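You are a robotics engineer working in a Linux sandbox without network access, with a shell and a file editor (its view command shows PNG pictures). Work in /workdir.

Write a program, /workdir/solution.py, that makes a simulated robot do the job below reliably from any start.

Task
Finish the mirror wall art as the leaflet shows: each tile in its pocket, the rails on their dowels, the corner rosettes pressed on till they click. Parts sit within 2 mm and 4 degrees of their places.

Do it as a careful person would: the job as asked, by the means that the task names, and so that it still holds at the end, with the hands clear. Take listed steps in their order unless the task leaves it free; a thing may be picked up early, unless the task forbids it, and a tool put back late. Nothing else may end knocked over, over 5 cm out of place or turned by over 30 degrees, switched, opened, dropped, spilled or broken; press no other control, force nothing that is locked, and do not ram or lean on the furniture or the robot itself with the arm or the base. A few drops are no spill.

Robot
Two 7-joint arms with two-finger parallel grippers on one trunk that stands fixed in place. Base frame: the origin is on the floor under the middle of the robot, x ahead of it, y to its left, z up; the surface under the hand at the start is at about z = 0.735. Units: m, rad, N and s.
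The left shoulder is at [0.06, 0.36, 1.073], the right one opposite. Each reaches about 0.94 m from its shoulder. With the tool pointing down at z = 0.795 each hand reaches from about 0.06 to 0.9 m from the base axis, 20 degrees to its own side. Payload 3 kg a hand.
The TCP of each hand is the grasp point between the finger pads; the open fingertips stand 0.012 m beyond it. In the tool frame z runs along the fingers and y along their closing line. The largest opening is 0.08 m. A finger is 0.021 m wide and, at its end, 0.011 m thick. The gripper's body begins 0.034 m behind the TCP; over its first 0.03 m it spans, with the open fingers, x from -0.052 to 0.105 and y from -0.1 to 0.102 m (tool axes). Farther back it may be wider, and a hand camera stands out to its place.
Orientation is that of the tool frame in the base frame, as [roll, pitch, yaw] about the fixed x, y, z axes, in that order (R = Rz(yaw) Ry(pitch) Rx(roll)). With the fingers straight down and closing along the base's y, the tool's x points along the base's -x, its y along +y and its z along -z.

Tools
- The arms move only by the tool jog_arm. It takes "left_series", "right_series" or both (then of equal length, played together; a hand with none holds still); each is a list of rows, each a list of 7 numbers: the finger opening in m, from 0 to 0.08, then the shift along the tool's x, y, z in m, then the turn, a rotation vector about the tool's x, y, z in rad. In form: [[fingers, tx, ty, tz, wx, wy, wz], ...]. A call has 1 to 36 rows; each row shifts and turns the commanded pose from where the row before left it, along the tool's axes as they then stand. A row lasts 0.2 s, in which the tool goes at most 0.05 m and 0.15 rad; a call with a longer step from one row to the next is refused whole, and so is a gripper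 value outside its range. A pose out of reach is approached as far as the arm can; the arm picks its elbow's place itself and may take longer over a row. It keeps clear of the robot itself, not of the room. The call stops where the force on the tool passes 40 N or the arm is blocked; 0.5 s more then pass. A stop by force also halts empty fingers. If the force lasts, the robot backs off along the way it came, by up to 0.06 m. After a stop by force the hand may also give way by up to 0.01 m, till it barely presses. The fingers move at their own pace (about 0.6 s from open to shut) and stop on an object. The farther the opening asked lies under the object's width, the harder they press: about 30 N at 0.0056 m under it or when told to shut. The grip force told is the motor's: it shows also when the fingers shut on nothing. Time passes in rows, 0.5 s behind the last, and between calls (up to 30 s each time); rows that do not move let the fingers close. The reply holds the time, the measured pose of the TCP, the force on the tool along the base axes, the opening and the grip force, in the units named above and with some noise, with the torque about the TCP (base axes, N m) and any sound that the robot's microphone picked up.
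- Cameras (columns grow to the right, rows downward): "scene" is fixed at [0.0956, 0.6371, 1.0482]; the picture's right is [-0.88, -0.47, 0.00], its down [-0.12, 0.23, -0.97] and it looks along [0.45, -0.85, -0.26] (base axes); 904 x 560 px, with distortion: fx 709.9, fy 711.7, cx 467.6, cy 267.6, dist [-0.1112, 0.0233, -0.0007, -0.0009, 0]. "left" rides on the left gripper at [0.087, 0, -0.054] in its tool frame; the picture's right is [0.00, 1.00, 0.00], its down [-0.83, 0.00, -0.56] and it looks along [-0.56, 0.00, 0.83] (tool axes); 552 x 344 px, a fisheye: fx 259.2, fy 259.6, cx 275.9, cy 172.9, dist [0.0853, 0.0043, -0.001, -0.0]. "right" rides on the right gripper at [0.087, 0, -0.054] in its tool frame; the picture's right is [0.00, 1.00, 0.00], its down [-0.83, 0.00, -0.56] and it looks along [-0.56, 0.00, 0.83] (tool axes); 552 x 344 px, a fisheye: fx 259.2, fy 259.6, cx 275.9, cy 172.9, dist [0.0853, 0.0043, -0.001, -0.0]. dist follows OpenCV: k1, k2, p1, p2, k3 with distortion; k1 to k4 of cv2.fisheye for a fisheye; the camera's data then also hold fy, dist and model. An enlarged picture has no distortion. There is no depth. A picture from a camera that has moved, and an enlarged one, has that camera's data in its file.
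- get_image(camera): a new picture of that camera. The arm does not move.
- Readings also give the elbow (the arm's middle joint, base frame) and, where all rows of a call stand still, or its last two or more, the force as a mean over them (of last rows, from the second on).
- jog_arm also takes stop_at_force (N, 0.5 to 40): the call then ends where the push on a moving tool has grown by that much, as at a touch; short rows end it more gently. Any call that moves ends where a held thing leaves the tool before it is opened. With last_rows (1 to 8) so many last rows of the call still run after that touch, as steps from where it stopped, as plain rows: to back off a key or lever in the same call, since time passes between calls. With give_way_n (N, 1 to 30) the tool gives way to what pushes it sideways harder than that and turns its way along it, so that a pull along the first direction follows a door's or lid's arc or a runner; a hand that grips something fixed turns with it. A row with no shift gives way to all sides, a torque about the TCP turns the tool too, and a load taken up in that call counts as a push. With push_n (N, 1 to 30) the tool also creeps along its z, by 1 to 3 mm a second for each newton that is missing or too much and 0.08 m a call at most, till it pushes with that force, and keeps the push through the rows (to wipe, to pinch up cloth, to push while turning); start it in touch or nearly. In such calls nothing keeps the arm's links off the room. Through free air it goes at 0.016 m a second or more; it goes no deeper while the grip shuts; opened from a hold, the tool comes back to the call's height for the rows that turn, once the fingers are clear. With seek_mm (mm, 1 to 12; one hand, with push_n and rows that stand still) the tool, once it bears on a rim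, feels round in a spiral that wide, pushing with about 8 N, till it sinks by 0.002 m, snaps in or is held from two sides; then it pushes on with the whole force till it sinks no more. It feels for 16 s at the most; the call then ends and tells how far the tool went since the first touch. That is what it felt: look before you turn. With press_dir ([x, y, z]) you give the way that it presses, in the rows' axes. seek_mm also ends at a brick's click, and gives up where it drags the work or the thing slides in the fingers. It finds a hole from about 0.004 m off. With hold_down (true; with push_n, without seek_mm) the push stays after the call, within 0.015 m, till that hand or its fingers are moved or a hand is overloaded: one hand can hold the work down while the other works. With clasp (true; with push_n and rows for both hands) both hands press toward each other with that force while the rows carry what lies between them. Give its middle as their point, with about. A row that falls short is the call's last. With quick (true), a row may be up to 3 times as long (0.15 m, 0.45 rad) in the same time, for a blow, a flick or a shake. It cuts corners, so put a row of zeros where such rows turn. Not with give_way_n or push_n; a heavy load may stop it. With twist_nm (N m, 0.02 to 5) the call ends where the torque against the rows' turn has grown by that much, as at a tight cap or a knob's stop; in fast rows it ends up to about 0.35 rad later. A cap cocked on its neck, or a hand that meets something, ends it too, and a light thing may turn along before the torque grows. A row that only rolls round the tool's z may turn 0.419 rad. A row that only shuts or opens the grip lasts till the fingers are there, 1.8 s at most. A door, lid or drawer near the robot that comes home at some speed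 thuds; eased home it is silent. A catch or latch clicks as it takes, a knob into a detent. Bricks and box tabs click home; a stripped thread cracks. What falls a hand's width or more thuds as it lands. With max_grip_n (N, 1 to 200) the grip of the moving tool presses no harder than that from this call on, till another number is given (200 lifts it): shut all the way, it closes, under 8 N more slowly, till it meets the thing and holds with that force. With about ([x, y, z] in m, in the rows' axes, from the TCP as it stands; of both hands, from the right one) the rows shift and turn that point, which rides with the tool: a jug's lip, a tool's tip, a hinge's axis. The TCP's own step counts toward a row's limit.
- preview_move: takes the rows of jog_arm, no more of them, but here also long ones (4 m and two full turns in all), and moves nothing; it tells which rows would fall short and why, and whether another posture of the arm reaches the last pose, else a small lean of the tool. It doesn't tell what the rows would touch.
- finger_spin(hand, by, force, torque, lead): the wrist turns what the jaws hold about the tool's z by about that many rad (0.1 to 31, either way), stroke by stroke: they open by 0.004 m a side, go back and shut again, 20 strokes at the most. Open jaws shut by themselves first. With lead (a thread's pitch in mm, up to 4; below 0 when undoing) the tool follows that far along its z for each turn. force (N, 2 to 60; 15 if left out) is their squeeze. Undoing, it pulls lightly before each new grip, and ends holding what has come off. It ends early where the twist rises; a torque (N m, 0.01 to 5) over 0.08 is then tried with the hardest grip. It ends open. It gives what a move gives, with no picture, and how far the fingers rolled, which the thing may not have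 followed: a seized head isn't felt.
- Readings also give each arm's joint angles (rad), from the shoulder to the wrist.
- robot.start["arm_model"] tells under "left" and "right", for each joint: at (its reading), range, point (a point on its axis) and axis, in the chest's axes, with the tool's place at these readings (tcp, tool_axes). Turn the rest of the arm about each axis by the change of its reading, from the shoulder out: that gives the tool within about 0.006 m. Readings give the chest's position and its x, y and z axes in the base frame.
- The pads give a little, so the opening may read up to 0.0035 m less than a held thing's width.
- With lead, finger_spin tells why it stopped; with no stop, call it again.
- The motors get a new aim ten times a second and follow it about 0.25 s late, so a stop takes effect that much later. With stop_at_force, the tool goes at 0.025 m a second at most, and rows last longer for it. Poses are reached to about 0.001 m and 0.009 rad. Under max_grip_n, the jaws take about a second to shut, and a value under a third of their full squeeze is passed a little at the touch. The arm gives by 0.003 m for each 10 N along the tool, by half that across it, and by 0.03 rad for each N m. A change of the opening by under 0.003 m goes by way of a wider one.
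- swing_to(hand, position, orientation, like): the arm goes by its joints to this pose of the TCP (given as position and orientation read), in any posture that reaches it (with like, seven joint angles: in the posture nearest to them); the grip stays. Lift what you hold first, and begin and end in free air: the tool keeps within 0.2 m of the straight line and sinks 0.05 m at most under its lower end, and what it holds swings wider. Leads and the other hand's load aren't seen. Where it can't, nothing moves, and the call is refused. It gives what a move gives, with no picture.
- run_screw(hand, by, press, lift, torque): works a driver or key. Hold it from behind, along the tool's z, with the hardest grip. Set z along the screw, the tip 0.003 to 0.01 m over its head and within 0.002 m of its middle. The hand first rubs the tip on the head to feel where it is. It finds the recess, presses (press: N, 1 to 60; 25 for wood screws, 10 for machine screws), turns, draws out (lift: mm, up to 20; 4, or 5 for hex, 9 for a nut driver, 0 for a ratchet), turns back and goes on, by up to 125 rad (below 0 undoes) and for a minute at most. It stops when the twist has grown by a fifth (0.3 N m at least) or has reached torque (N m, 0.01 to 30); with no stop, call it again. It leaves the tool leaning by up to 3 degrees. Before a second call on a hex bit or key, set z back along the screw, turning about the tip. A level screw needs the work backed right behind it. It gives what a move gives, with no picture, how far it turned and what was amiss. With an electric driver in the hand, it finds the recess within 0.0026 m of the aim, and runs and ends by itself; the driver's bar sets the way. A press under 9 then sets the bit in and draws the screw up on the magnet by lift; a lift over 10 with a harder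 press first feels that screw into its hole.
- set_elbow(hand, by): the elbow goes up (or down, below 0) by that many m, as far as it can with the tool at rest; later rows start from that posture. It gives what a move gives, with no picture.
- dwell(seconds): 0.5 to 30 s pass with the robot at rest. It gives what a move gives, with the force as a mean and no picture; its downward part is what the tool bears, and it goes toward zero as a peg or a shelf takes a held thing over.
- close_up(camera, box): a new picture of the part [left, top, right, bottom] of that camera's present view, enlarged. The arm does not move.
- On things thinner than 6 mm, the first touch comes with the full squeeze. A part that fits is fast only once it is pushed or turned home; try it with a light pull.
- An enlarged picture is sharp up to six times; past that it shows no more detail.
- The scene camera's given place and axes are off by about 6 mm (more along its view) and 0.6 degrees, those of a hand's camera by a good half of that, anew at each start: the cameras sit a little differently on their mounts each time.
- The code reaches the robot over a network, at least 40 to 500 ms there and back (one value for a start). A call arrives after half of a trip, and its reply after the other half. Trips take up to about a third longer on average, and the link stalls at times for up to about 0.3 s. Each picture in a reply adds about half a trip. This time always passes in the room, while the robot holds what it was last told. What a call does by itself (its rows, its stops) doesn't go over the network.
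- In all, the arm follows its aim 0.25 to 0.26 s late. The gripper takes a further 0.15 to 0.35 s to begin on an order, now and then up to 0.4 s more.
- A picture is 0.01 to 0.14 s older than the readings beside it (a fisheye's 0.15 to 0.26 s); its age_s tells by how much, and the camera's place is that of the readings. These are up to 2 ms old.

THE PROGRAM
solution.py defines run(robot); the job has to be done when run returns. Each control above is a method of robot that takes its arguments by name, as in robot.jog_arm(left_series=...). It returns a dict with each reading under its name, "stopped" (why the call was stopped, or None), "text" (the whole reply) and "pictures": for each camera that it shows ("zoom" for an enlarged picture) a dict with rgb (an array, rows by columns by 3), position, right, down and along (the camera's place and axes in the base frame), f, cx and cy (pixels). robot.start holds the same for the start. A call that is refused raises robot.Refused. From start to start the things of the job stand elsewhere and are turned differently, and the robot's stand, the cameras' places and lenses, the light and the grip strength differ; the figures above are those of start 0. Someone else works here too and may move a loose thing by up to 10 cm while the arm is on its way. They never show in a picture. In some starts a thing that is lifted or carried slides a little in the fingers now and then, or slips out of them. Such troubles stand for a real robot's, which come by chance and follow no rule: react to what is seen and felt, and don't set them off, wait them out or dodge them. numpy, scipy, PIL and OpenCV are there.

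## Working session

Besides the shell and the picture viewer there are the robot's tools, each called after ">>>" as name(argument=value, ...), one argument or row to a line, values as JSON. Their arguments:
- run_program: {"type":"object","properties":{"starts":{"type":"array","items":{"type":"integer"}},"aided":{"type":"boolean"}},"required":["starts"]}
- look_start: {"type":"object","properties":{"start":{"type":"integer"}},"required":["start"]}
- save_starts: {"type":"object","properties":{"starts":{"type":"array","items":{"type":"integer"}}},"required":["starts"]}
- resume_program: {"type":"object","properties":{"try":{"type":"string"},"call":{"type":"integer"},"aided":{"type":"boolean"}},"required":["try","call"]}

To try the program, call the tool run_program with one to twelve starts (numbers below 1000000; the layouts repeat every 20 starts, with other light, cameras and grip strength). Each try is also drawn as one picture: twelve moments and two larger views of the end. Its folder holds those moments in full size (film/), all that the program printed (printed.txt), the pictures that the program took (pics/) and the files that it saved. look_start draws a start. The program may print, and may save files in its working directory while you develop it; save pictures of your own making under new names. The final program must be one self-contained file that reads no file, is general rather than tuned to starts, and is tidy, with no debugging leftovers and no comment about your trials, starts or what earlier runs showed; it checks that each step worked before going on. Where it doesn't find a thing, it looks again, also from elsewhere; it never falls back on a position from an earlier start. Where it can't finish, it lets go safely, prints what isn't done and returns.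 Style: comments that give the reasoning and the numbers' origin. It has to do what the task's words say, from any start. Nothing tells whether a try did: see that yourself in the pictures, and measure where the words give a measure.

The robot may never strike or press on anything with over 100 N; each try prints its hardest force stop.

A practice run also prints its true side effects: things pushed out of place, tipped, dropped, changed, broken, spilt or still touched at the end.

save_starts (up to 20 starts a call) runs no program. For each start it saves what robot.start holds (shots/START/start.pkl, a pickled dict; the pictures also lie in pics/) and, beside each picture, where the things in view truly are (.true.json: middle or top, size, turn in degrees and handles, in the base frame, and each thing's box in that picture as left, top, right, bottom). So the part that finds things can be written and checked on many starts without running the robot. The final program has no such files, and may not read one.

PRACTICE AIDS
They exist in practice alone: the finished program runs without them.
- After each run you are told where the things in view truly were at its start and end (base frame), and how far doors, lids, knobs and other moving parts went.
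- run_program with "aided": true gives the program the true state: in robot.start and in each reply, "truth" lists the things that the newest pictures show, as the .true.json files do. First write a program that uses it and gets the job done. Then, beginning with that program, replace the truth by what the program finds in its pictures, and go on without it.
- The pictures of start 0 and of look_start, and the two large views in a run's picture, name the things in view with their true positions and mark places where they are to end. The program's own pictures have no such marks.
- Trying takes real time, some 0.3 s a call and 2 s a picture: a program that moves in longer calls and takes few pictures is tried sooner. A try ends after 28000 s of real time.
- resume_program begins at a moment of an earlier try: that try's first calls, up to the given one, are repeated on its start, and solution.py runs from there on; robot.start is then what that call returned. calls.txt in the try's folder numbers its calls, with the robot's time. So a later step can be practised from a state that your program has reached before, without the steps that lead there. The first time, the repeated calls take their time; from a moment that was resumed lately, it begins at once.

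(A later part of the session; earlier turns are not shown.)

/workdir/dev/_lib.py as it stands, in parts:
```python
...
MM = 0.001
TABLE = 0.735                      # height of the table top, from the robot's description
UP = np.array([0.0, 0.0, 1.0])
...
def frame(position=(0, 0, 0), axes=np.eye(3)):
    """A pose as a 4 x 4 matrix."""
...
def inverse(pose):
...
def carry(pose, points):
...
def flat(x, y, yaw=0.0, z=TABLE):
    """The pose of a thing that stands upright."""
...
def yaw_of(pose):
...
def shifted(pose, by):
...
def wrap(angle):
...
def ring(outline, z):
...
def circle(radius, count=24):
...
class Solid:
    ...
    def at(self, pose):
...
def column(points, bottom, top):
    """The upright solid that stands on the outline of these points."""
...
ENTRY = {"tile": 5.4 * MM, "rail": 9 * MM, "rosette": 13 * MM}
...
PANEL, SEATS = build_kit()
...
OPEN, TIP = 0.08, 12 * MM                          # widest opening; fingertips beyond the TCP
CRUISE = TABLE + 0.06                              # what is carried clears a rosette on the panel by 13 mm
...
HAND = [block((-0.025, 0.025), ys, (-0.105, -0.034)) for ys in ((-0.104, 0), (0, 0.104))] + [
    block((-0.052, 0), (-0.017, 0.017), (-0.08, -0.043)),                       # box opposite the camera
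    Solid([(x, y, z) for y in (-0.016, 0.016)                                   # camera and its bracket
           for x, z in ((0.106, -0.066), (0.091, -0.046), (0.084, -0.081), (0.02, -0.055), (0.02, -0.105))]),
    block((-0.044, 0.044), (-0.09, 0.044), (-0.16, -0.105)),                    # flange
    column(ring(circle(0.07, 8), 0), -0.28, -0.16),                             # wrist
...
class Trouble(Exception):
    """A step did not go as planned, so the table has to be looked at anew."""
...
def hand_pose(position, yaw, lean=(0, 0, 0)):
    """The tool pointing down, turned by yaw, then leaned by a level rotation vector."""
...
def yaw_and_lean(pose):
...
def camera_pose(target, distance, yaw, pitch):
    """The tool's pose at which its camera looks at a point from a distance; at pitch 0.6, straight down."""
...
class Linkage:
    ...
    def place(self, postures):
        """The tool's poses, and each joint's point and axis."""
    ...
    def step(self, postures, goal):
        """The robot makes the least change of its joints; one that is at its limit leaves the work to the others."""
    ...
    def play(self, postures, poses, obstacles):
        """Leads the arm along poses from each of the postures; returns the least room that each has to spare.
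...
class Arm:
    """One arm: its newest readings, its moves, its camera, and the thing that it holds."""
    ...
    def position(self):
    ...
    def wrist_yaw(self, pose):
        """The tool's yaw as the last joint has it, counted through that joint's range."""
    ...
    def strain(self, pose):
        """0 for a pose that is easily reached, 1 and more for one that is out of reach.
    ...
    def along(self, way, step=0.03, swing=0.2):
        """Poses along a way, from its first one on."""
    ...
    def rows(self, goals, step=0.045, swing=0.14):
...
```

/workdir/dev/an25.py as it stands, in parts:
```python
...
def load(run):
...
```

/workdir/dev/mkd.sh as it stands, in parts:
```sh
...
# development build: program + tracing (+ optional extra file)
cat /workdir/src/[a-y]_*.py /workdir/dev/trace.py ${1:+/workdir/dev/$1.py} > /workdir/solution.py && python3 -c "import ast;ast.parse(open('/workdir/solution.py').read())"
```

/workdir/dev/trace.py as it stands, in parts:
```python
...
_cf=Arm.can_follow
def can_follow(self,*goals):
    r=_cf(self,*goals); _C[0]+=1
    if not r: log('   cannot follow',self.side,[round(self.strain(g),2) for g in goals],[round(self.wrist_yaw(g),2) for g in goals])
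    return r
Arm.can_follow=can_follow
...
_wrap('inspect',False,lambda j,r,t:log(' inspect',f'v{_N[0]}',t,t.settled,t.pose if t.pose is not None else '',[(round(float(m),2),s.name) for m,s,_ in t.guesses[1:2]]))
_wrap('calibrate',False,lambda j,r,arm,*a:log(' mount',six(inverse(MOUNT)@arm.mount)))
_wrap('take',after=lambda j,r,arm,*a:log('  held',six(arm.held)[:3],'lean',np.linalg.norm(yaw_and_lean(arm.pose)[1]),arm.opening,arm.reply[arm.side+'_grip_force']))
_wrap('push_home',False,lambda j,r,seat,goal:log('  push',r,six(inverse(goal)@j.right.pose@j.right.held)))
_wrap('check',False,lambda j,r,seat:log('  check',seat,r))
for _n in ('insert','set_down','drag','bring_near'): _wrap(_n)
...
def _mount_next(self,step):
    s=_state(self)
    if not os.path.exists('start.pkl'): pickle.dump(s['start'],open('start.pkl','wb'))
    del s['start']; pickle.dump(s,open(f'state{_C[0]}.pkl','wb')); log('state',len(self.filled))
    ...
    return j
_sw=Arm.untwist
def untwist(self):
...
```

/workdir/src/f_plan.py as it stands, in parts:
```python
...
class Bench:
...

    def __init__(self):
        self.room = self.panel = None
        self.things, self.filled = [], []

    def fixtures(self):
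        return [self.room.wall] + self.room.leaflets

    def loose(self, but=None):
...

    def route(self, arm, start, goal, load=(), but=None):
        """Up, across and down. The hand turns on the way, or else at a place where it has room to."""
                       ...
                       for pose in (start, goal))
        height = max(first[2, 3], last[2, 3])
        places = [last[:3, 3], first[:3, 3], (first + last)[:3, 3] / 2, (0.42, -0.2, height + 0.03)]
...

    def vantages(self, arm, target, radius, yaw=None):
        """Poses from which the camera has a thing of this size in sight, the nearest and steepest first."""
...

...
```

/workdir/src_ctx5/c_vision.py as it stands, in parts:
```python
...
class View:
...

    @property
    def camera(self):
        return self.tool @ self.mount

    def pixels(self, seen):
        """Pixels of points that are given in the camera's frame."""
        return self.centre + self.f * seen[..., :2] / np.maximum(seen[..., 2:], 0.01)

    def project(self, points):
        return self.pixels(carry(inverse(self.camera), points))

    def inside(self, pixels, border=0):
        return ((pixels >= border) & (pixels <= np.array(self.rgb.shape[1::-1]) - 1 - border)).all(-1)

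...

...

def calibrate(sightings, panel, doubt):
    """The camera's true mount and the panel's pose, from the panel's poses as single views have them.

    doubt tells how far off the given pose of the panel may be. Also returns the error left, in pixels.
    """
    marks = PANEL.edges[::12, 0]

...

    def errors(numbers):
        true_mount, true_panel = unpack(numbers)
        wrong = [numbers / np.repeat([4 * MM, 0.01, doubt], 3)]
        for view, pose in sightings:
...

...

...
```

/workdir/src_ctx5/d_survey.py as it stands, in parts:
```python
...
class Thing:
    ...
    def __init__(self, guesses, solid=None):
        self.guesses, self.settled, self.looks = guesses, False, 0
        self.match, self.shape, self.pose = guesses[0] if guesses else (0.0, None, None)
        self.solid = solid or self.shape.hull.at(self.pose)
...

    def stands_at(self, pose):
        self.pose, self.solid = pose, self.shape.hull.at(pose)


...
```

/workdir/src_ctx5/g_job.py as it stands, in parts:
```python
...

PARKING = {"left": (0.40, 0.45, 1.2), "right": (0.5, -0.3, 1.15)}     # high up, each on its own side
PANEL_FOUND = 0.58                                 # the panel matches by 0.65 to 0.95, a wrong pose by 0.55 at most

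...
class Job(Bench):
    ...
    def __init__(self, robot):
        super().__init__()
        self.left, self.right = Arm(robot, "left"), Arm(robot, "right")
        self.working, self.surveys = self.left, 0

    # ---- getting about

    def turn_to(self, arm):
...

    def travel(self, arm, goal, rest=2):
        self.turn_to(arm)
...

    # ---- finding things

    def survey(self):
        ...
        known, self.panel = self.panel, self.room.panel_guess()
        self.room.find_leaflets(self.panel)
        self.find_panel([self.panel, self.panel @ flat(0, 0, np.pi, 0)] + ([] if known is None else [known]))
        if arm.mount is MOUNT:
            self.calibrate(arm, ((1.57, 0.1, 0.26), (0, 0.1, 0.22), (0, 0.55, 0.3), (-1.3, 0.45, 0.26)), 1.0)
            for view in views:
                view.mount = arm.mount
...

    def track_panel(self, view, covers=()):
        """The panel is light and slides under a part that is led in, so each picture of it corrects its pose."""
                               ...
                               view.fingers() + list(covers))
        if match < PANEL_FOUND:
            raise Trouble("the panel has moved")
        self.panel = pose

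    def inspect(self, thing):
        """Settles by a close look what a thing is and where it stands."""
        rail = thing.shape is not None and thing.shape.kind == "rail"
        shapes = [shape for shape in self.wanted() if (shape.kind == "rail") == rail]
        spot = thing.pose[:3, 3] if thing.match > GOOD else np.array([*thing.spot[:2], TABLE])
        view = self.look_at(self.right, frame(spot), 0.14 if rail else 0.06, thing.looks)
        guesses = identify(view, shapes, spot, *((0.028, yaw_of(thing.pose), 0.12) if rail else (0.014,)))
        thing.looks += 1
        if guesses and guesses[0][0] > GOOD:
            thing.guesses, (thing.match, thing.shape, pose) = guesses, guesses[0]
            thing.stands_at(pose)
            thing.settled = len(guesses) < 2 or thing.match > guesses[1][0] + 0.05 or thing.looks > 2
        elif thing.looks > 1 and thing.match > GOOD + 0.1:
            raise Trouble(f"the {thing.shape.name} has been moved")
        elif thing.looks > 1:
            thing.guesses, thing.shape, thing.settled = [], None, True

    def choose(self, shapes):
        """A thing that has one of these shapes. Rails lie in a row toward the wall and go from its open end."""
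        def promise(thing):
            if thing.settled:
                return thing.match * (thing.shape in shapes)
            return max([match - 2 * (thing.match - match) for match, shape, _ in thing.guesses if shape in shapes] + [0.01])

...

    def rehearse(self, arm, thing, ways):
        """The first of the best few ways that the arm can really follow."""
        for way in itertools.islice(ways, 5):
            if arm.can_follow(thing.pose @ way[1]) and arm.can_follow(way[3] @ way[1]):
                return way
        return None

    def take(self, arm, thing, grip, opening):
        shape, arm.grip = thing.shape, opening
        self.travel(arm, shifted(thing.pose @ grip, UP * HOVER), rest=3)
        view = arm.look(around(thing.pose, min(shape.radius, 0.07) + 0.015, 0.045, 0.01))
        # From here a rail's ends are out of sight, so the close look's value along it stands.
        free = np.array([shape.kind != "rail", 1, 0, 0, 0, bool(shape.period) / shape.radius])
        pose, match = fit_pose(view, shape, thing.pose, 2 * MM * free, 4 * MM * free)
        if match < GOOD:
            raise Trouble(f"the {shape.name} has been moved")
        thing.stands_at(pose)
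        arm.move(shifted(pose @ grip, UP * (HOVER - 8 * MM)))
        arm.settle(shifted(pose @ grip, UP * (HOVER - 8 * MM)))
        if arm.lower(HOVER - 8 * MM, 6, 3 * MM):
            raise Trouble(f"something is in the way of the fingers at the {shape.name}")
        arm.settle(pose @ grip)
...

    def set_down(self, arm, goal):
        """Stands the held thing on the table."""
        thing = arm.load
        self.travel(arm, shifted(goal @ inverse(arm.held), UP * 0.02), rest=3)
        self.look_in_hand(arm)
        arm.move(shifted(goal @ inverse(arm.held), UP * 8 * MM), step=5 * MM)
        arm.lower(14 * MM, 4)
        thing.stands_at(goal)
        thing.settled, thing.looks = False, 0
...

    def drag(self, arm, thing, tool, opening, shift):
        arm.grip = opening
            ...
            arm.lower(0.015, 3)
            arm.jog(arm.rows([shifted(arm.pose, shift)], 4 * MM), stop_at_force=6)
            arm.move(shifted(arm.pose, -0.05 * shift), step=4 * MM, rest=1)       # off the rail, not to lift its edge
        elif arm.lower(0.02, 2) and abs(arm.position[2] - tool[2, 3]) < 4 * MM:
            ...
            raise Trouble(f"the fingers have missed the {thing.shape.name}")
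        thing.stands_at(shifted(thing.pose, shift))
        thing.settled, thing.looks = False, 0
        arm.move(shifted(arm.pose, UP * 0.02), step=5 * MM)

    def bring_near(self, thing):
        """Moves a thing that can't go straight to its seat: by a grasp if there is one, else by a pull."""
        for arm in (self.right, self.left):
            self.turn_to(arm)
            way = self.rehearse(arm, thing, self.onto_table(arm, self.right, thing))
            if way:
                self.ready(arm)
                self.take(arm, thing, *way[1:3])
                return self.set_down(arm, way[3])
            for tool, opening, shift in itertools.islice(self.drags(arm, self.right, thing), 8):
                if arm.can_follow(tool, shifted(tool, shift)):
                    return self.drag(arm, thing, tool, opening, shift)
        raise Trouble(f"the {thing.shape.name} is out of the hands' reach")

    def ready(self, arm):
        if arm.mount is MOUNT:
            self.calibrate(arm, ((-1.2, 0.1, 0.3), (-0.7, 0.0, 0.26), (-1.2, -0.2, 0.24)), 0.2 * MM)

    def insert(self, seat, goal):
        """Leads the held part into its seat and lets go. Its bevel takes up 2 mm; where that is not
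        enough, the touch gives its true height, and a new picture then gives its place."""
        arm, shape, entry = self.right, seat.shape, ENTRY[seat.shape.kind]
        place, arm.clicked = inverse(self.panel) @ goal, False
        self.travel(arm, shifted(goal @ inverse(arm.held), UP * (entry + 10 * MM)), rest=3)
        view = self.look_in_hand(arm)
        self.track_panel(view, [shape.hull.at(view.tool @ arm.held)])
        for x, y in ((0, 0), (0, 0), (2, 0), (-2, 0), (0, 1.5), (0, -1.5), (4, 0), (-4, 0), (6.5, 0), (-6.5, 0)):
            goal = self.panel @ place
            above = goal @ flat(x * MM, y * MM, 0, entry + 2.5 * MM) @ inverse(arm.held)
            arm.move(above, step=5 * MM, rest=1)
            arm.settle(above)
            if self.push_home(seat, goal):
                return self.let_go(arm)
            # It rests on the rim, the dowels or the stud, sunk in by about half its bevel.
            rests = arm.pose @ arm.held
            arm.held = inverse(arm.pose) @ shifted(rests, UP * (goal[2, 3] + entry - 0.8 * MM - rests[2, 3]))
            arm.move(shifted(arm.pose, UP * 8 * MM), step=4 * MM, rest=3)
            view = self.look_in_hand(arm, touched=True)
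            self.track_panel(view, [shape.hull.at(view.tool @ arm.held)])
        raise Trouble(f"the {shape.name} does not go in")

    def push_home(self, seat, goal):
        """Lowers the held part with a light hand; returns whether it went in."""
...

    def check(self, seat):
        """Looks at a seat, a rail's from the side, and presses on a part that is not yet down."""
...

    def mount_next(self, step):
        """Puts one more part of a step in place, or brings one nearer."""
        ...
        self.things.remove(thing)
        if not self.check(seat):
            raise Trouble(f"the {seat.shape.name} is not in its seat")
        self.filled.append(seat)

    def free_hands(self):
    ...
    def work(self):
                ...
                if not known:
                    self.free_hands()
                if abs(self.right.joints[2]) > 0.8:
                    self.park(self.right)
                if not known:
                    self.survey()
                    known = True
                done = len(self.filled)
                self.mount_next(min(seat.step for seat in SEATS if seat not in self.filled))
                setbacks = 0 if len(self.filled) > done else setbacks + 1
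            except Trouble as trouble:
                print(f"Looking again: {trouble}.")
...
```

```bash
cd /workdir/dev; cat > _e.py <<'E'
from ed import *
rep('f_plan.py','''    def __init__(self):
        self.room = self.panel = None
''','''    def __init__(self, shoulders):
        self.pillars = [column(shoulder + ring(circle(0.08, 8), 0), 0, shoulder[2] + 0.07) for shoulder in shoulders]
        self.room = self.panel = None
''','''        return [self.room.wall] + self.room.leaflets
''','''        return [self.room.wall] + self.room.leaflets + self.pillars
''')
cut('f_plan.py','    def route(','        height = max(','''    def route(self, arm, start, goal, thing=None, held=None):
        """Up, across and down. The hand turns on the way, or else at a place where it has room to."""
        body, obstacles = HAND + finger_solids(OPEN) + ([thing.shape.hull.at(held)] if thing else []), self.obstacles(thing)
        first, last = (shifted(pose, UP * max(0.0, CRUISE - min(solid.at(pose).box[0][2] for solid in body)))
                       for pose in (start, goal))
''')
rep('f_plan.py','''    def vantages(''','''    def leeway(self, arm, way, postures=None):
        """The room that the arm's links have to spare on a way: from its present posture, or from each of others."""
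        if postures is None:
            return self.leeway(arm, [arm.pose, *way], arm.joints[None])[0]
        return arm.linkage.play(postures, arm.along(way), self.obstacles(arm.load))

    def vantages(''')
cut('g_job.py','PARKING =','PANEL_FOUND','''PARKING = {"left": (0.40, 0.45, 1.15), "right": (0.42, -0.4, 1.15)}   # high up, each on its own side
AMPLE = 0.025                                      # room for the links that covers the errors of the arm's model
''')
rep('g_job.py','''        super().__init__()
        self.left, self.right = Arm(robot, "left"), Arm(robot, "right")
        self.working, self.surveys = self.left, 0
''','''        self.left, self.right = Arm(robot, "left"), Arm(robot, "right")
        super().__init__([self.left.shoulder, self.right.shoulder])
        self.working, self.surveys = self.left, 0
        self.open_seat = None                      # a seat that has been worked on but not yet been checked
''')
cut('g_job.py','    def travel(','    # ---- finding things','''    def prepare(self, arm, goal, onward=(), enough=AMPLE):
        """Gets the empty arm into a posture that leads to a goal and onward; returns whether there is one.

        The arm lets its elbow drift as it moves, and the wall may be only 0.28 m beside the shoulder.
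        """
        self.turn_to(arm)
        leeway = self.leeway(arm, [*self.route(arm, arm.pose, goal), *onward])
        if leeway > enough:
            return True
        stage = arm.stage(goal)
        postures = arm.postures(stage)
        leeways = self.leeway(arm, [stage, *self.route(arm, stage, goal), *onward], postures).clip(None, 2 * AMPLE)
        if leeways.max() < max(0.0, leeway + 3 * MM * (leeway > 0)):
            return leeway > 0
        self.follow(arm, self.route(arm, arm.pose, arm.stage(arm.pose)))
        arm.swing(stage, postures[leeways.argmax()])
        return True

    def follow(self, arm, way, rest=2):
        """Goes a route. If a link would come too near to something, the elbow is raised when the hand is up."""
        if self.leeway(arm, way) < 0:
            arm.move(way[0])
            arm.raise_elbow()
        arm.move(*way, rest=rest)

    def travel(self, arm, goal, rest=2):
        self.turn_to(arm)
        if self.room is None:                      # nothing is known yet, but the hands start high above it all
            return arm.move(goal, rest=rest)
        if not arm.load and not self.prepare(arm, goal, enough=0.0):
            raise Trouble(f"the {arm.side} arm finds no way")
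        self.follow(arm, self.route(arm, arm.pose, goal, arm.load, arm.held), rest)

    def park(self, arm):
        self.travel(arm, hand_pose(PARKING[arm.side], 0))

    def look_at(self, arm, pose, radius, skip=0, yaw=None):
        """A picture of the patch round a pose; with skip, from another place than before."""
        arm.grip, poses = OPEN, list(itertools.islice(self.vantages(arm, pose[:3, 3], radius, yaw), skip + 4))
        for vantage in poses[skip:] + poses[:skip]:
            if self.prepare(arm, vantage, enough=AMPLE / 2):
                self.travel(arm, vantage, rest=3)
                return arm.look(carry(pose, ring(circle(radius, 8), 0.01)))
        raise Trouble("there is no place to look from")

''')
rep('g_job.py','''            self.calibrate(arm, ((1.57, 0.1, 0.26), (0, 0.1, 0.22), (0, 0.55, 0.3), (-1.3, 0.45, 0.26)), 1.0)
''','''            self.calibrate()
''','''        self.room.find_leaflets(self.panel)
        self.things = find_things(''','''        self.room.find_leaflets(self.panel)
        if self.open_seat:
            self.check()
        self.things = find_things(''')
cut('g_job.py','    def calibrate(','    def track_panel(','''    def calibrate(self):
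        """Finds how the camera really sits on the right hand, from views of the panel at several yaws and pitches."""
        arm, sightings = self.right, []
        for yaw, pitch, distance in ((1.57, 0.1, 0.26), (0, 0.1, 0.22), (0, 0.55, 0.3), (-1.3, 0.45, 0.26)):
            self.travel(arm, camera_pose(self.panel[:3, 3] + UP * 0.02, distance, yaw, pitch), rest=4)
            view = arm.look(around(self.panel, 0.135, 0.1, 0.02))
            pose, match = fit_pose(view, PANEL, self.panel, sliding(0.01, 0.05, 0.01, 0.02), sliding(0.015, 0.03, 0.016))
            if match > PANEL_FOUND:
                sightings.append((view, pose))
        mount, panel, error = calibrate(sightings, self.panel)
        if len(sightings) < 3 or error > 0.6:      # good views agree within 0.2 pixels
            raise Trouble("the views of the panel do not agree")
        arm.mount, self.panel = mount, panel

''')
rep('c_vision.py','def calibrate(sightings, panel, doubt):','def calibrate(sightings, panel):',
'''    doubt tells how far off the given pose of the panel may be. Also returns the error left, in pixels.
''','''    Also returns the error that is left, in pixels.
''','''np.repeat([4 * MM, 0.01, doubt], 3)]''','''np.repeat([4 * MM, 0.01, 1.0], 3)]      # how far off each may be''')
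rep('g_job.py','''        if match < PANEL_FOUND:
            raise Trouble("the panel has moved")''','''        if match < PANEL_FOUND - 0.12:             # from so near, few of its edges are in sight, and those in shadow
            raise Trouble("the panel has moved")''')
cut('g_job.py','    def inspect(','    def choose(','''    def inspect(self, thing):
        """Settles by a close look what a thing is and where it stands."""
        shapes = [shape for shape in self.wanted() if (shape.kind == "rail") == thing.is_rail]
        spot = thing.pose[:3, 3] if thing.match > GOOD else np.array([*thing.spot[:2], TABLE])
        view = self.look_at(self.right, frame(spot), (0.14 if thing.is_rail else 0.06) + thing.doubt / 2, thing.looks)
        if thing.is_rail:
            guesses = identify(view, shapes, spot, 0.028 + thing.doubt, yaw_of(thing.pose), 0.12 + 6 * thing.doubt)
        else:
            guesses = identify(view, shapes, spot, 0.014 + thing.doubt)
        thing.looks += 1
        if guesses and guesses[0][0] > GOOD:
            thing.guesses, (thing.match, thing.shape, pose) = guesses, guesses[0]
            thing.stands_at(pose)
            thing.settled = len(guesses) < 2 or thing.match > guesses[1][0] + 0.05 or thing.looks > 2
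        elif thing.looks > 1 and thing.match > GOOD + 0.1:
            raise Trouble(f"the {thing.shape.name} has been moved")
        elif thing.looks > 1:
            thing.guesses, thing.shape, thing.settled = [], None, True

''')
rep('g_job.py','''            if thing.settled:
                return thing.match * (thing.shape in shapes)
''','''            if thing.settled or thing.is_rail != (shapes[0].kind == "rail"):
                return thing.match * (thing.shape in shapes)
''')
rep('d_survey.py','''        self.guesses, self.settled, self.looks = guesses, False, 0
''','''        self.guesses, self.settled, self.looks, self.doubt = guesses, False, 0, 0.0
''','''    def stands_at(self, pose):
        self.pose, self.solid = pose, self.shape.hull.at(pose)
''','''    @property
    def is_rail(self):
        return self.shape is not None and self.shape.kind == "rail"

    def stands_at(self, pose):
        self.pose, self.solid, self.doubt = pose, self.shape.hull.at(pose), 0.0

    def moved_to(self, pose, doubt):
        """It is sure to be there within the doubt, but needs a new look."""
        self.stands_at(pose)
        self.settled, self.looks, self.doubt, self.match = False, 0, doubt, 1.0
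        self.guesses = [(1.0, self.shape, pose)]
''')
cut('g_job.py','    def rehearse(','        arm.move(shifted(pose @ grip, UP * (HOVER - 8 * MM)))','''    def rehearse(self, arm, thing, ways):
        """The first of the best few ways that the arm can really follow; the arm is made ready for it."""
        for way in itertools.islice(ways, 12):
            pick, onward = thing.pose @ way[1], self.route(arm, thing.pose @ way[1], way[3] @ way[1], thing, inverse(way[1]))
            if self.prepare(arm, pick, onward) and arm.can_follow(self.route(arm, arm.pose, pick) + onward):
                return way
        return None

    def take(self, arm, thing, grip, opening):
        shape, arm.grip = thing.shape, opening
        self.travel(arm, shifted(thing.pose @ grip, UP * HOVER), rest=3)
        view = arm.look(around(thing.pose, min(shape.radius, 0.07) + 0.015, 0.045, 0.01))
        # From here a rail's ends are out of sight, so the close look's value along it stands.
        free = np.array([shape.kind != "rail", 1, arm is self.left, 0, 0, bool(shape.period) / shape.radius])
        doubt = 4 * MM if arm is self.right else 9 * MM
        pose, match = fit_pose(view, shape, thing.pose, doubt / 2 * free, doubt * free)
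        if match < GOOD:
            raise Trouble(f"the {shape.name} has been moved")
        pose = pose if arm is self.right else thing.pose           # the left camera's true mount is not known
        thing.stands_at(pose)
''')
cut('g_job.py','    def set_down(','    def drag(','''    def set_down(self, arm, goal):
        """Stands the held thing on the table."""
        self.travel(arm, shifted(goal @ inverse(arm.held), UP * 0.02))
        arm.lower(0.026, 4, 3 * MM)
        arm.load.moved_to(goal, 5 * MM)
        self.let_go(arm)

''')
rep('g_job.py','''stop_at_force=6)
            arm.move(shifted(arm.pose, -0.05''','''stop_at_force=12)
            arm.move(shifted(arm.pose, -0.05''','''        thing.stands_at(shifted(thing.pose, shift))
        thing.settled, thing.looks = False, 0
''','''        thing.moved_to(shifted(thing.pose, shift / 2), np.linalg.norm(shift) / 2)      # the fingers may have slid off
''')
cut('g_job.py','    def bring_near(','    def push_home(','''    def bring_near(self, thing):
        """Moves a thing that can't go straight to its seat: by a grasp if there is one, else by a pull."""
        for arm in (self.right, self.left):
            way = self.rehearse(arm, thing, self.onto_table(arm, self.right, thing))
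            if way:
                self.take(arm, thing, *way[1:3])
                return self.set_down(arm, way[3])
            for tool, opening, shift in itertools.islice(self.drags(arm, self.right, thing), 30):
                onward = [shifted(tool, shift), shifted(tool, shift + UP * 0.05)]
                if self.prepare(arm, tool, onward) and arm.can_follow(self.route(arm, arm.pose, tool) + onward):
                    return self.drag(arm, thing, tool, opening, shift)
        raise Trouble(f"the {thing.shape.name} is out of the hands' reach")

    def insert(self, seat, goal):
        """Leads the held part into its seat and lets go. Its bevel takes up 2 mm; where that is not
        enough, the touch gives its true height, and a new picture then gives its place."""
        arm, shape, entry = self.right, seat.shape, ENTRY[seat.shape.kind]
        place, arm.clicked = inverse(self.panel) @ goal, False
        self.travel(arm, shifted(goal @ inverse(arm.held), UP * (CRUISE - 0.01 - goal[2, 3])), rest=3)
        view = self.look_in_hand(arm)
        self.track_panel(view, [shape.hull.at(view.tool @ arm.held)])
        self.open_seat = seat
        for x, y in ((0, 0), (0, 0), (2, 0), (-2, 0), (0, 1.5), (0, -1.5), (4, 0), (-4, 0), (6.5, 0), (-6.5, 0)):
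            goal = self.panel @ place
            above = goal @ flat(x * MM, y * MM, 0, entry + 2.5 * MM) @ inverse(arm.held)
            if not arm.jog(arm.rows([above], 5 * MM), stop_at_force=6):
                arm.settle(above)
            elif arm.position[2] > above[2, 3] + 5 * MM:
                raise Trouble(f"something lies on the seat of the {shape.name}")
            if self.push_home(seat, goal):
                return self.let_go(arm)
            # It rests on the rim, the dowels or the stud, sunk in by about half its bevel.
            rests = arm.pose @ arm.held
            arm.held = inverse(arm.pose) @ shifted(rests, UP * (goal[2, 3] + entry - 0.8 * MM - rests[2, 3]))
            arm.move(shifted(arm.pose, UP * 8 * MM), step=4 * MM, rest=3)
            view = self.look_in_hand(arm, touched=True)
            self.track_panel(view, [shape.hull.at(view.tool @ arm.held)])
        raise Trouble(f"the {shape.name} does not go in")

''')
cut('g_job.py','    def check(','    def mount_next(','''    def check(self):
        """Looks at the seat last worked on, a rail's from the side; returns whether its part is in it."""
        arm, seat, shape = self.right, self.open_seat, self.open_seat.shape
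        for skip in range(3):
            pose = self.panel @ seat.pose
            yaw = wrap(2 * yaw_of(pose) + np.pi) / 2 if shape.kind == "rail" else yaw_and_lean(arm.pose)[0]
            view = self.look_at(arm, pose, max(0.09, shape.radius + 0.02), skip, yaw)
            self.track_panel(view, [shape.hull.at(pose)])
            if self.sits(view, seat):
                self.filled.append(seat)
                break
        self.open_seat = None
        return seat in self.filled

''')
rep('g_job.py','''        if not self.check(seat):
            raise Trouble(f"the {seat.shape.name} is not in its seat")
        self.filled.append(seat)
''','''        if not self.check():
            raise Trouble(f"the {seat.shape.name} is not in its seat")
''','''                    self.free_hands()
                if abs(self.right.joints[2]) > 0.8:
                    self.park(self.right)
                if not known:
                    self.survey()
                    known = True
                done = len(self.filled)
                self.mount_next(min(seat.step for seat in SEATS if seat not in self.filled))
                setbacks = 0 if len(self.filled) > done else setbacks + 1
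''','''                    self.free_hands()
                    self.survey()
                    known = True
                else:
                    done = len(self.filled)
                    self.mount_next(min(seat.step for seat in SEATS if seat not in self.filled))
                    setbacks = 0 if len(self.filled) > done else setbacks + 1
''')
s=open('trace.py').read()
s=s[:s.index('_sw=Arm.untwist')]+'''_sw=Arm.swing
def swing(self,stage,posture):
    q=self.joints; _sw(self,stage,posture); log('   swing',np.round(q,1).tolist(),'->',np.round(self.joints,1).tolist(),'off',np.abs(self.joints-posture).max())
Arm.swing=swing
_re=Arm.raise_elbow
def raise_elbow(self):
    q=self.joints; _re(self); log('   RAISE ELBOW',np.round(q,1).tolist(),'->',np.round(self.joints,1).tolist())
Arm.raise_elbow=raise_elbow
_fo=Job.follow
def follow(self,arm,way,rest=2):
    q=arm.joints[None]; lw=self.leeway(arm,way)
    for p in arm.along([arm.pose,*way]): q=arm.linkage.step(arm.linkage.step(q,p),p)
    _fo(self,arm,way,rest); err=np.abs(q[0]-arm.joints).max()
    if lw<0.008 or err>0.15: log('   follow leeway',lw,'err',err,arm.joints.round(1))
Job.follow=follow
'''
s=s.replace('''def can_follow(self,*goals):
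    r=_cf(self,*goals); _C[0]+=1
    if not r: log('   cannot follow',self.side,[round(self.strain(g),2) for g in goals],[round(self.wrist_yaw(g),2) for g in goals])
''','''def can_follow(self,goals):
    r=_cf(self,goals); _C[0]+=1
    if not r:
        try: why=self.robot.preview_move(**{self.side+'_series':self.rows(goals,0.3,1.0)})['text'][:300]
        except Exception as e: why=str(e)
        log('   cannot follow',self.side,len(self.rows(goals,.3,1.)),why.replace('\\n',' '))
''').replace("lambda j,r,arm,*a:log(' mount',six(inverse(MOUNT)@arm.mount))","lambda j,r:log(' mount',six(inverse(MOUNT)@j.right.mount))").replace("lambda j,r,seat:log('  check',seat,r)","lambda j,r:log('  check',j.filled[-1:],r)")
open('trace.py','w').write(s)
E
python3 _e.py
cat > xsurvey.py <<'E'
def run(robot):
    j=Job(robot)
    try:
        j.survey()
        for t in j.things:
            if t.match>0.42:
                while not t.settled: j.inspect(t)
    except Trouble as t: log('TROUBLE',str(t))
    s=_state(j); pickle.dump(s.pop('start'),open('start.pkl','wb')); pickle.dump(s,open('state.pkl','wb'))
    print(sorted((t.shape.name[:2]+t.shape.name[-7:].replace(' ',''),round(t.match,2)) for t in j.things if t.settled and t.shape).__len__())
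E
./mkd.sh xsurvey
```

```text
(no output)
```

>>> run_program(
  starts=[4,9],
)

```text
start 4: the program ran to its end; ended at 201 s after 81 calls; force stops 0; side effects: none; picture: runs/027_start4/film.png
truly, at the start (base frame, m): painted art panel middle [0.355, -0.243, 0.745], turned -87.0 degrees; gold mirror tile middle [0.607, 0.153, 0.742], turned 65.0 degrees; black mirror tile middle [0.513, -0.061, 0.742], turned -76.0 degrees; silver mirror tile middle [0.48, 0.216, 0.742], turned -27.0 degrees; silver mirror tile middle [0.29, 0.064, 0.742], turned 80.0 degrees; gold mirror tile middle [0.285, -0.013, 0.742], turned -89.0 degrees; silver mirror tile middle [0.417, 0.017, 0.742], turned -55.0 degrees; black mirror tile middle [0.347, 0.188, 0.742], turned -111.0 degrees; black mirror tile middle [0.505, 0.152, 0.742], turned 35.0 degrees; silver mirror tile middle [0.43, 0.164, 0.742], turned -9.0 degrees; gold mirror tile middle [0.349, -0.006, 0.742], turned -88.0 degrees; long frame rail middle [0.361, -0.434, 0.746], turned 3.0 degrees; long frame rail middle [0.422, -0.508, 0.746], turned -1.0 degrees; short frame rail middle [0.311, -0.623, 0.746], turned 3.0 degrees; short frame rail middle [0.428, -0.563, 0.746], turned 5.0 degrees; corner rosette middle [0.578, -0.104, 0.754], turned -129.0 degrees
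truly, at the end (base frame, m): painted art panel middle [0.355, -0.243, 0.745], turned -87.0 degrees; gold mirror tile middle [0.607, 0.153, 0.742], turned 65.0 degrees; black mirror tile middle [0.513, -0.061, 0.742], turned -76.0 degrees; silver mirror tile middle [0.48, 0.216, 0.742], turned -27.0 degrees; silver mirror tile middle [0.29, 0.064, 0.742], turned 80.0 degrees; gold mirror tile middle [0.285, -0.013, 0.742], turned -89.0 degrees; silver mirror tile middle [0.417, 0.017, 0.742], turned -55.0 degrees; black mirror tile middle [0.347, 0.188, 0.742], turned -111.0 degrees; black mirror tile middle [0.505, 0.152, 0.742], turned 35.0 degrees; silver mirror tile middle [0.43, 0.164, 0.742], turned -9.0 degrees; gold mirror tile middle [0.349, -0.006, 0.742], turned -88.0 degrees; long frame rail middle [0.361, -0.434, 0.746], turned 3.0 degrees; long frame rail middle [0.422, -0.508, 0.746], turned -1.0 degrees; short frame rail middle [0.311, -0.623, 0.746], turned 3.0 degrees; short frame rail middle [0.428, -0.563, 0.746], turned 5.0 degrees; corner rosette middle [0.578, -0.104, 0.754], turned -129.0 degrees
18

start 9: the program ran to its end; ended at 173 s after 71 calls; force stops 0; side effects: none; picture: runs/027_start9/film.png
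truly, at the start (base frame, m): painted art panel middle [0.436, -0.238, 0.745], turned -90.0 degrees; gold mirror tile middle [0.494, 0.201, 0.742], turned -105.0 degrees; black mirror tile middle [0.5, 0.004, 0.742], turned 122.0 degrees; silver mirror tile middle [0.535, 0.131, 0.742], turned 180.0 degrees; silver mirror tile middle [0.328, 0.162, 0.742], turned -111.0 degrees; gold mirror tile middle [0.358, 0.052, 0.742], turned 98.0 degrees; silver mirror tile middle [0.433, 0.165, 0.742], turned -53.0 degrees; black mirror tile middle [0.59, 0.053, 0.742], turned 40.0 degrees; black mirror tile middle [0.558, 0.22, 0.742], turned 107.0 degrees; silver mirror tile middle [0.427, -0.029, 0.742], turned -157.0 degrees; gold mirror tile middle [0.611, -0.051, 0.742], turned 176.0 degrees; long frame rail middle [0.415, -0.421, 0.746], turned -3.0 degrees; long frame rail middle [0.421, -0.484, 0.746], turned 6.0 degrees; short frame rail middle [0.431, -0.612, 0.746], turned 177.0 degrees; short frame rail middle [0.444, -0.549, 0.746], turned 10.0 degrees; corner rosette middle [0.596, -0.128, 0.754], turned -16.0 degrees
truly, at the end (base frame, m): painted art panel middle [0.436, -0.238, 0.745], turned -90.0 degrees; gold mirror tile middle [0.494, 0.201, 0.742], turned -105.0 degrees; black mirror tile middle [0.5, 0.004, 0.742], turned 122.0 degrees; silver mirror tile middle [0.535, 0.131, 0.742], turned 180.0 degrees; silver mirror tile middle [0.328, 0.162, 0.742], turned -111.0 degrees; gold mirror tile middle [0.358, 0.052, 0.742], turned 98.0 degrees; silver mirror tile middle [0.433, 0.165, 0.742], turned -53.0 degrees; black mirror tile middle [0.59, 0.053, 0.742], turned 40.0 degrees; black mirror tile middle [0.558, 0.22, 0.742], turned 107.0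 degrees; silver mirror tile middle [0.427, -0.029, 0.742], turned -157.0 degrees; gold mirror tile middle [0.611, -0.051, 0.742], turned 176.0 degrees; long frame rail middle [0.415, -0.421, 0.746], turned -3.0 degrees; long frame rail middle [0.421, -0.484, 0.746], turned 6.0 degrees; short frame rail middle [0.431, -0.612, 0.746], turned 177.0 degrees; short frame rail middle [0.444, -0.549, 0.746], turned 10.0 degrees; corner rosette middle [0.596, -0.128, 0.754], turned -16.0 degrees
18
```

```bash
cd /workdir; for d in runs/027*; do echo == $d; grep -v "fit " $d/log.txt | cut -c1-190; done
```

```text
== runs/027_start4
0s c0 survey
43s c23  mount [-1.8, -2.8, 4.6, 0.1, 0.1, -0.2]
43s c23  room 0.212 -0.639 4 [355.1, -243.2, 735.0, -86.5] <black tile 55 x 24 0.82 [0.507, 0.152]> <rosette 0.60 [0.519, -0.191]> <long rail 1.03 [0.362, -0.435]> <black tile 61 x 30 0.84 [
67s c25  inspect v12 <black tile 55 x 24 0.80 [0.507, 0.153]> True [507.0, 153.1, 735.0, 35.8] [[0.52, 'silver tile 45 x 24']]
72s c27  inspect v13 <rosette 0.83 [0.518, -0.191]> True [518.4, -191.1, 734.7, -0.0] [[0.42, 'gold tile 47 x 20']]
76s c29  inspect v14 <long rail 0.91 [0.361, -0.435]> True [361.2, -434.9, 734.7, -176.5] [[0.77, 'short rail']]
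82s c31  inspect v15 <black tile 61 x 30 0.74 [0.347, 0.187]> True [346.7, 186.7, 734.7, -110.5] [[0.54, 'silver tile 50 x 30']]
86s c33  inspect v16 <silver tile 45 x 24 0.86 [0.427, 0.164]> True [426.8, 164.4, 734.8, -8.3] [[0.44, 'gold tile 58 x 24']]
90s c35  inspect v17 <gold tile 47 x 20 0.85 [0.608, 0.153]> True [607.6, 152.6, 734.6, 65.1] [[0.49, 'black tile 40 x 20']]
94s c37  inspect v18 <silver tile 57 x 20 0.83 [0.478, 0.217]> True [478.2, 217.4, 734.8, -26.4] [[0.57, 'black tile 40 x 20']]
100s c39  inspect v19 <rosette 0.79 [0.578, -0.105]> True [577.9, -104.7, 734.7, -0.0] [[0.4, 'gold tile 47 x 20']]
103s c41  inspect v20 <black tile 40 x 20 0.81 [0.513, -0.062]> True [513.4, -61.7, 734.8, -76.2] [[0.48, 'gold tile 47 x 20']]
108s c43  inspect v21 <rosette 0.80 [0.616, -0.418]> True [616.0, -418.4, 734.9, -0.0] [[0.42, 'gold tile 47 x 20']]
112s c45  inspect v22 <long rail 0.90 [0.422, -0.508]> True [422.3, -508.4, 734.9, 179.0] [[0.79, 'short rail']]
118s c47  inspect v23 <silver tile 53 x 30 0.81 [0.29, 0.064]> True [290.4, 63.8, 734.8, 80.4] [[0.64, 'silver tile 50 x 30']]
123s c49  inspect v24 <rosette 0.81 [0.53, -0.301]> True [530.1, -300.7, 734.7, -0.0] [[0.38, 'gold tile 47 x 20']]
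128s c51  inspect v25 <silver tile 50 x 30 0.86 [0.416, 0.02]> True [415.6, 19.9, 734.7, -54.6] [[0.69, 'silver tile 53 x 30']]
132s c53  inspect v26 <gold tile 58 x 24 0.78 [0.349, -0.009]> True [349.4, -8.5, 734.6, -87.8] [[0.52, 'silver tile 45 x 24']]
138s c55  inspect v27 <short rail 0.92 [0.428, -0.564]> True [427.9, -563.8, 735.1, -174.6] [[0.7, 'long rail']]
145s c57  inspect v28 <gold tile 60 x 30 0.84 [0.285, -0.015]> True [284.9, -14.9, 734.8, -88.5] [[0.6, 'silver tile 50 x 30']]
149s c59  inspect v29 <silver tile 53 x 30 0.55 [0.412, 0.308]> False [412.0, 308.5, 735.0, 81.2] [[0.52, 'black tile 61 x 30']]
154s c61  inspect v30 <None 0.55 [0.412, 0.308]> True [412.0, 308.5, 735.0, 81.2] []
159s c63  inspect v31 <silver tile 57 x 20 0.46 [0.44, 0.304]> False [436.1, 303.1, 735.0, 85.5] [[0.42, 'black tile 40 x 20']]
164s c65  inspect v32 <None 0.46 [0.44, 0.304]> True [436.1, 303.1, 735.0, 85.5] []
172s c67  inspect v33 <short rail 0.73 [0.312, -0.623]> True [312.2, -623.2, 735.0, -176.4] [[0.56, 'long rail']]
178s c69    swing [0.1, -0.3, 0.2, 2.5, 0.1, 0.9, 0.8] -> [-0.4, -0.4, 0.7, 2.5, 0.3, 0.9, -0.2] off 0.025
184s c71  inspect v34 <black tile 40 x 20 0.45 [0.314, 0.387]> False [311.0, 388.1, 735.0, 2.8] [[0.42, 'silver tile 45 x 24']]
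187s c73  inspect v35 <None 0.45 [0.314, 0.387]> True [311.0, 388.1, 735.0, 2.8] []
190s c75  inspect v36 <silver tile 57 x 20 0.48 [0.452, 0.386]> False [447.3, 387.4, 735.0, -171.6] [[0.46, 'black tile 40 x 20']]
194s c77  inspect v37 <None 0.48 [0.452, 0.386]> True [447.3, 387.4, 735.0, -171.6] []
197s c79  inspect v38 <black tile 40 x 20 0.45 [0.474, 0.438]> False [482.5, 450.0, 735.0, -88.5] [[0.41, 'silver tile 45 x 24']]
200s c81  inspect v39 <None 0.45 [0.474, 0.438]> True [482.5, 450.0, 735.0, -88.5] []
== runs/027_start9
0s c0 survey
43s c23  mount [-4.7, -1.9, -6.2, 0.0, -0.0, 0.1]
43s c23  room 0.261 -0.638 4 [436.2, -237.8, 735.0, -89.9] <silver tile 57 x 20 0.71 [0.537, 0.13]> <long rail 0.86 [0.415, -0.422]> <silver tile 53 x 30 0.71 [0.329, 0.163]> <silver tile 50
66s c25  inspect v12 <silver tile 57 x 20 0.71 [0.537, 0.131]> True [536.5, 130.5, 735.0, -179.9] [[0.48, 'black tile 40 x 20']]
72s c27  inspect v13 <long rail 1.02 [0.415, -0.422]> True [414.9, -421.6, 735.0, 177.0] [[0.88, 'short rail']]
78s c29  inspect v14 <silver tile 53 x 30 0.75 [0.328, 0.163]> True [328.0, 162.8, 734.8, -111.3] [[0.54, 'silver tile 50 x 30']]
82s c31  inspect v15 <silver tile 50 x 30 0.80 [0.431, 0.167]> True [431.3, 167.2, 734.9, -53.0] [[0.59, 'silver tile 53 x 30']]
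86s c33  inspect v16 <gold tile 47 x 20 0.74 [0.494, 0.202]> True [494.3, 202.1, 735.0, -105.2] [[0.48, 'gold tile 58 x 24']]
90s c35  inspect v17 <gold tile 60 x 30 0.76 [0.358, 0.054]> True [358.4, 54.4, 734.6, 97.7] [[0.53, 'gold tile 58 x 24']]
96s c37  inspect v18 <long rail 0.93 [0.422, -0.484]> True [421.6, -484.3, 734.8, -174.0] [[0.83, 'short rail']]
101s c39  inspect v19 <rosette 0.82 [0.595, -0.128]> True [595.4, -128.2, 734.8, -0.0] [[0.36, 'gold tile 47 x 20']]
106s c41  inspect v20 <black tile 55 x 24 0.58 [0.558, 0.221]> True [557.6, 221.3, 734.8, 106.1] [[0.42, 'silver tile 45 x 24']]
111s c43  inspect v21 <black tile 61 x 30 0.79 [0.592, 0.054]> True [591.8, 54.2, 735.1, 40.0] [[0.61, 'silver tile 50 x 30']]
116s c45  inspect v22 <rosette 0.82 [0.584, -0.317]> True [584.2, -317.2, 734.9, -0.0] [[0.41, 'gold tile 47 x 20']]
121s c47  inspect v23 <black tile 40 x 20 0.69 [0.5, 0.005]> True [499.9, 4.7, 735.1, 122.4] [[0.4, 'gold tile 47 x 20']]
124s c49  inspect v24 <gold tile 58 x 24 0.78 [0.609, -0.05]> True [608.7, -50.0, 734.5, 175.9] [[0.5, 'silver tile 45 x 24']]
128s c51  inspect v25 <silver tile 45 x 24 0.78 [0.43, -0.028]> True [430.2, -27.7, 735.0, -156.5] [[0.45, 'black tile 40 x 20']]
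133s c53  inspect v26 <rosette 0.76 [0.647, -0.364]> True [646.5, -364.5, 734.7, 0.0] [[0.39, 'gold tile 47 x 20']]
138s c55  inspect v27 <short rail 0.87 [0.445, -0.549]> True [445.1, -549.0, 735.2, -170.0] [[0.68, 'long rail']]
143s c57  inspect v28 <rosette 0.77 [0.669, -0.462]> True [669.5, -461.6, 735.0, -0.0] [[0.36, 'gold tile 47 x 20']]
148s c59  inspect v29 <short rail 0.88 [0.432, -0.613]> True [431.8, -612.9, 735.2, 176.5] [[0.72, 'long rail']]
156s c61  inspect v30 <silver tile 57 x 20 0.48 [0.357, 0.387]> False [359.5, 390.3, 735.0, 178.3] [[0.45, 'silver tile 45 x 24']]
159s c63  inspect v31 <None 0.48 [0.357, 0.387]> True [359.5, 390.3, 735.0, 178.3] []
163s c65  inspect v32 <silver tile 57 x 20 0.48 [0.509, 0.386]> False [505.6, 390.3, 735.0, 174.6] [[0.41, 'black tile 40 x 20']]
166s c67  inspect v33 <None 0.48 [0.509, 0.386]> True [505.6, 390.3, 735.0, 174.6] []
170s c69  inspect v34 <silver tile 57 x 20 0.54 [0.512, 0.438]> False [515.3, 442.8, 735.0, -19.8] [[0.53, 'silver tile 50 x 30']]
173s c71  inspect v35 <None 0.54 [0.512, 0.438]> True [515.3, 442.8, 735.0, -19.8] []
```

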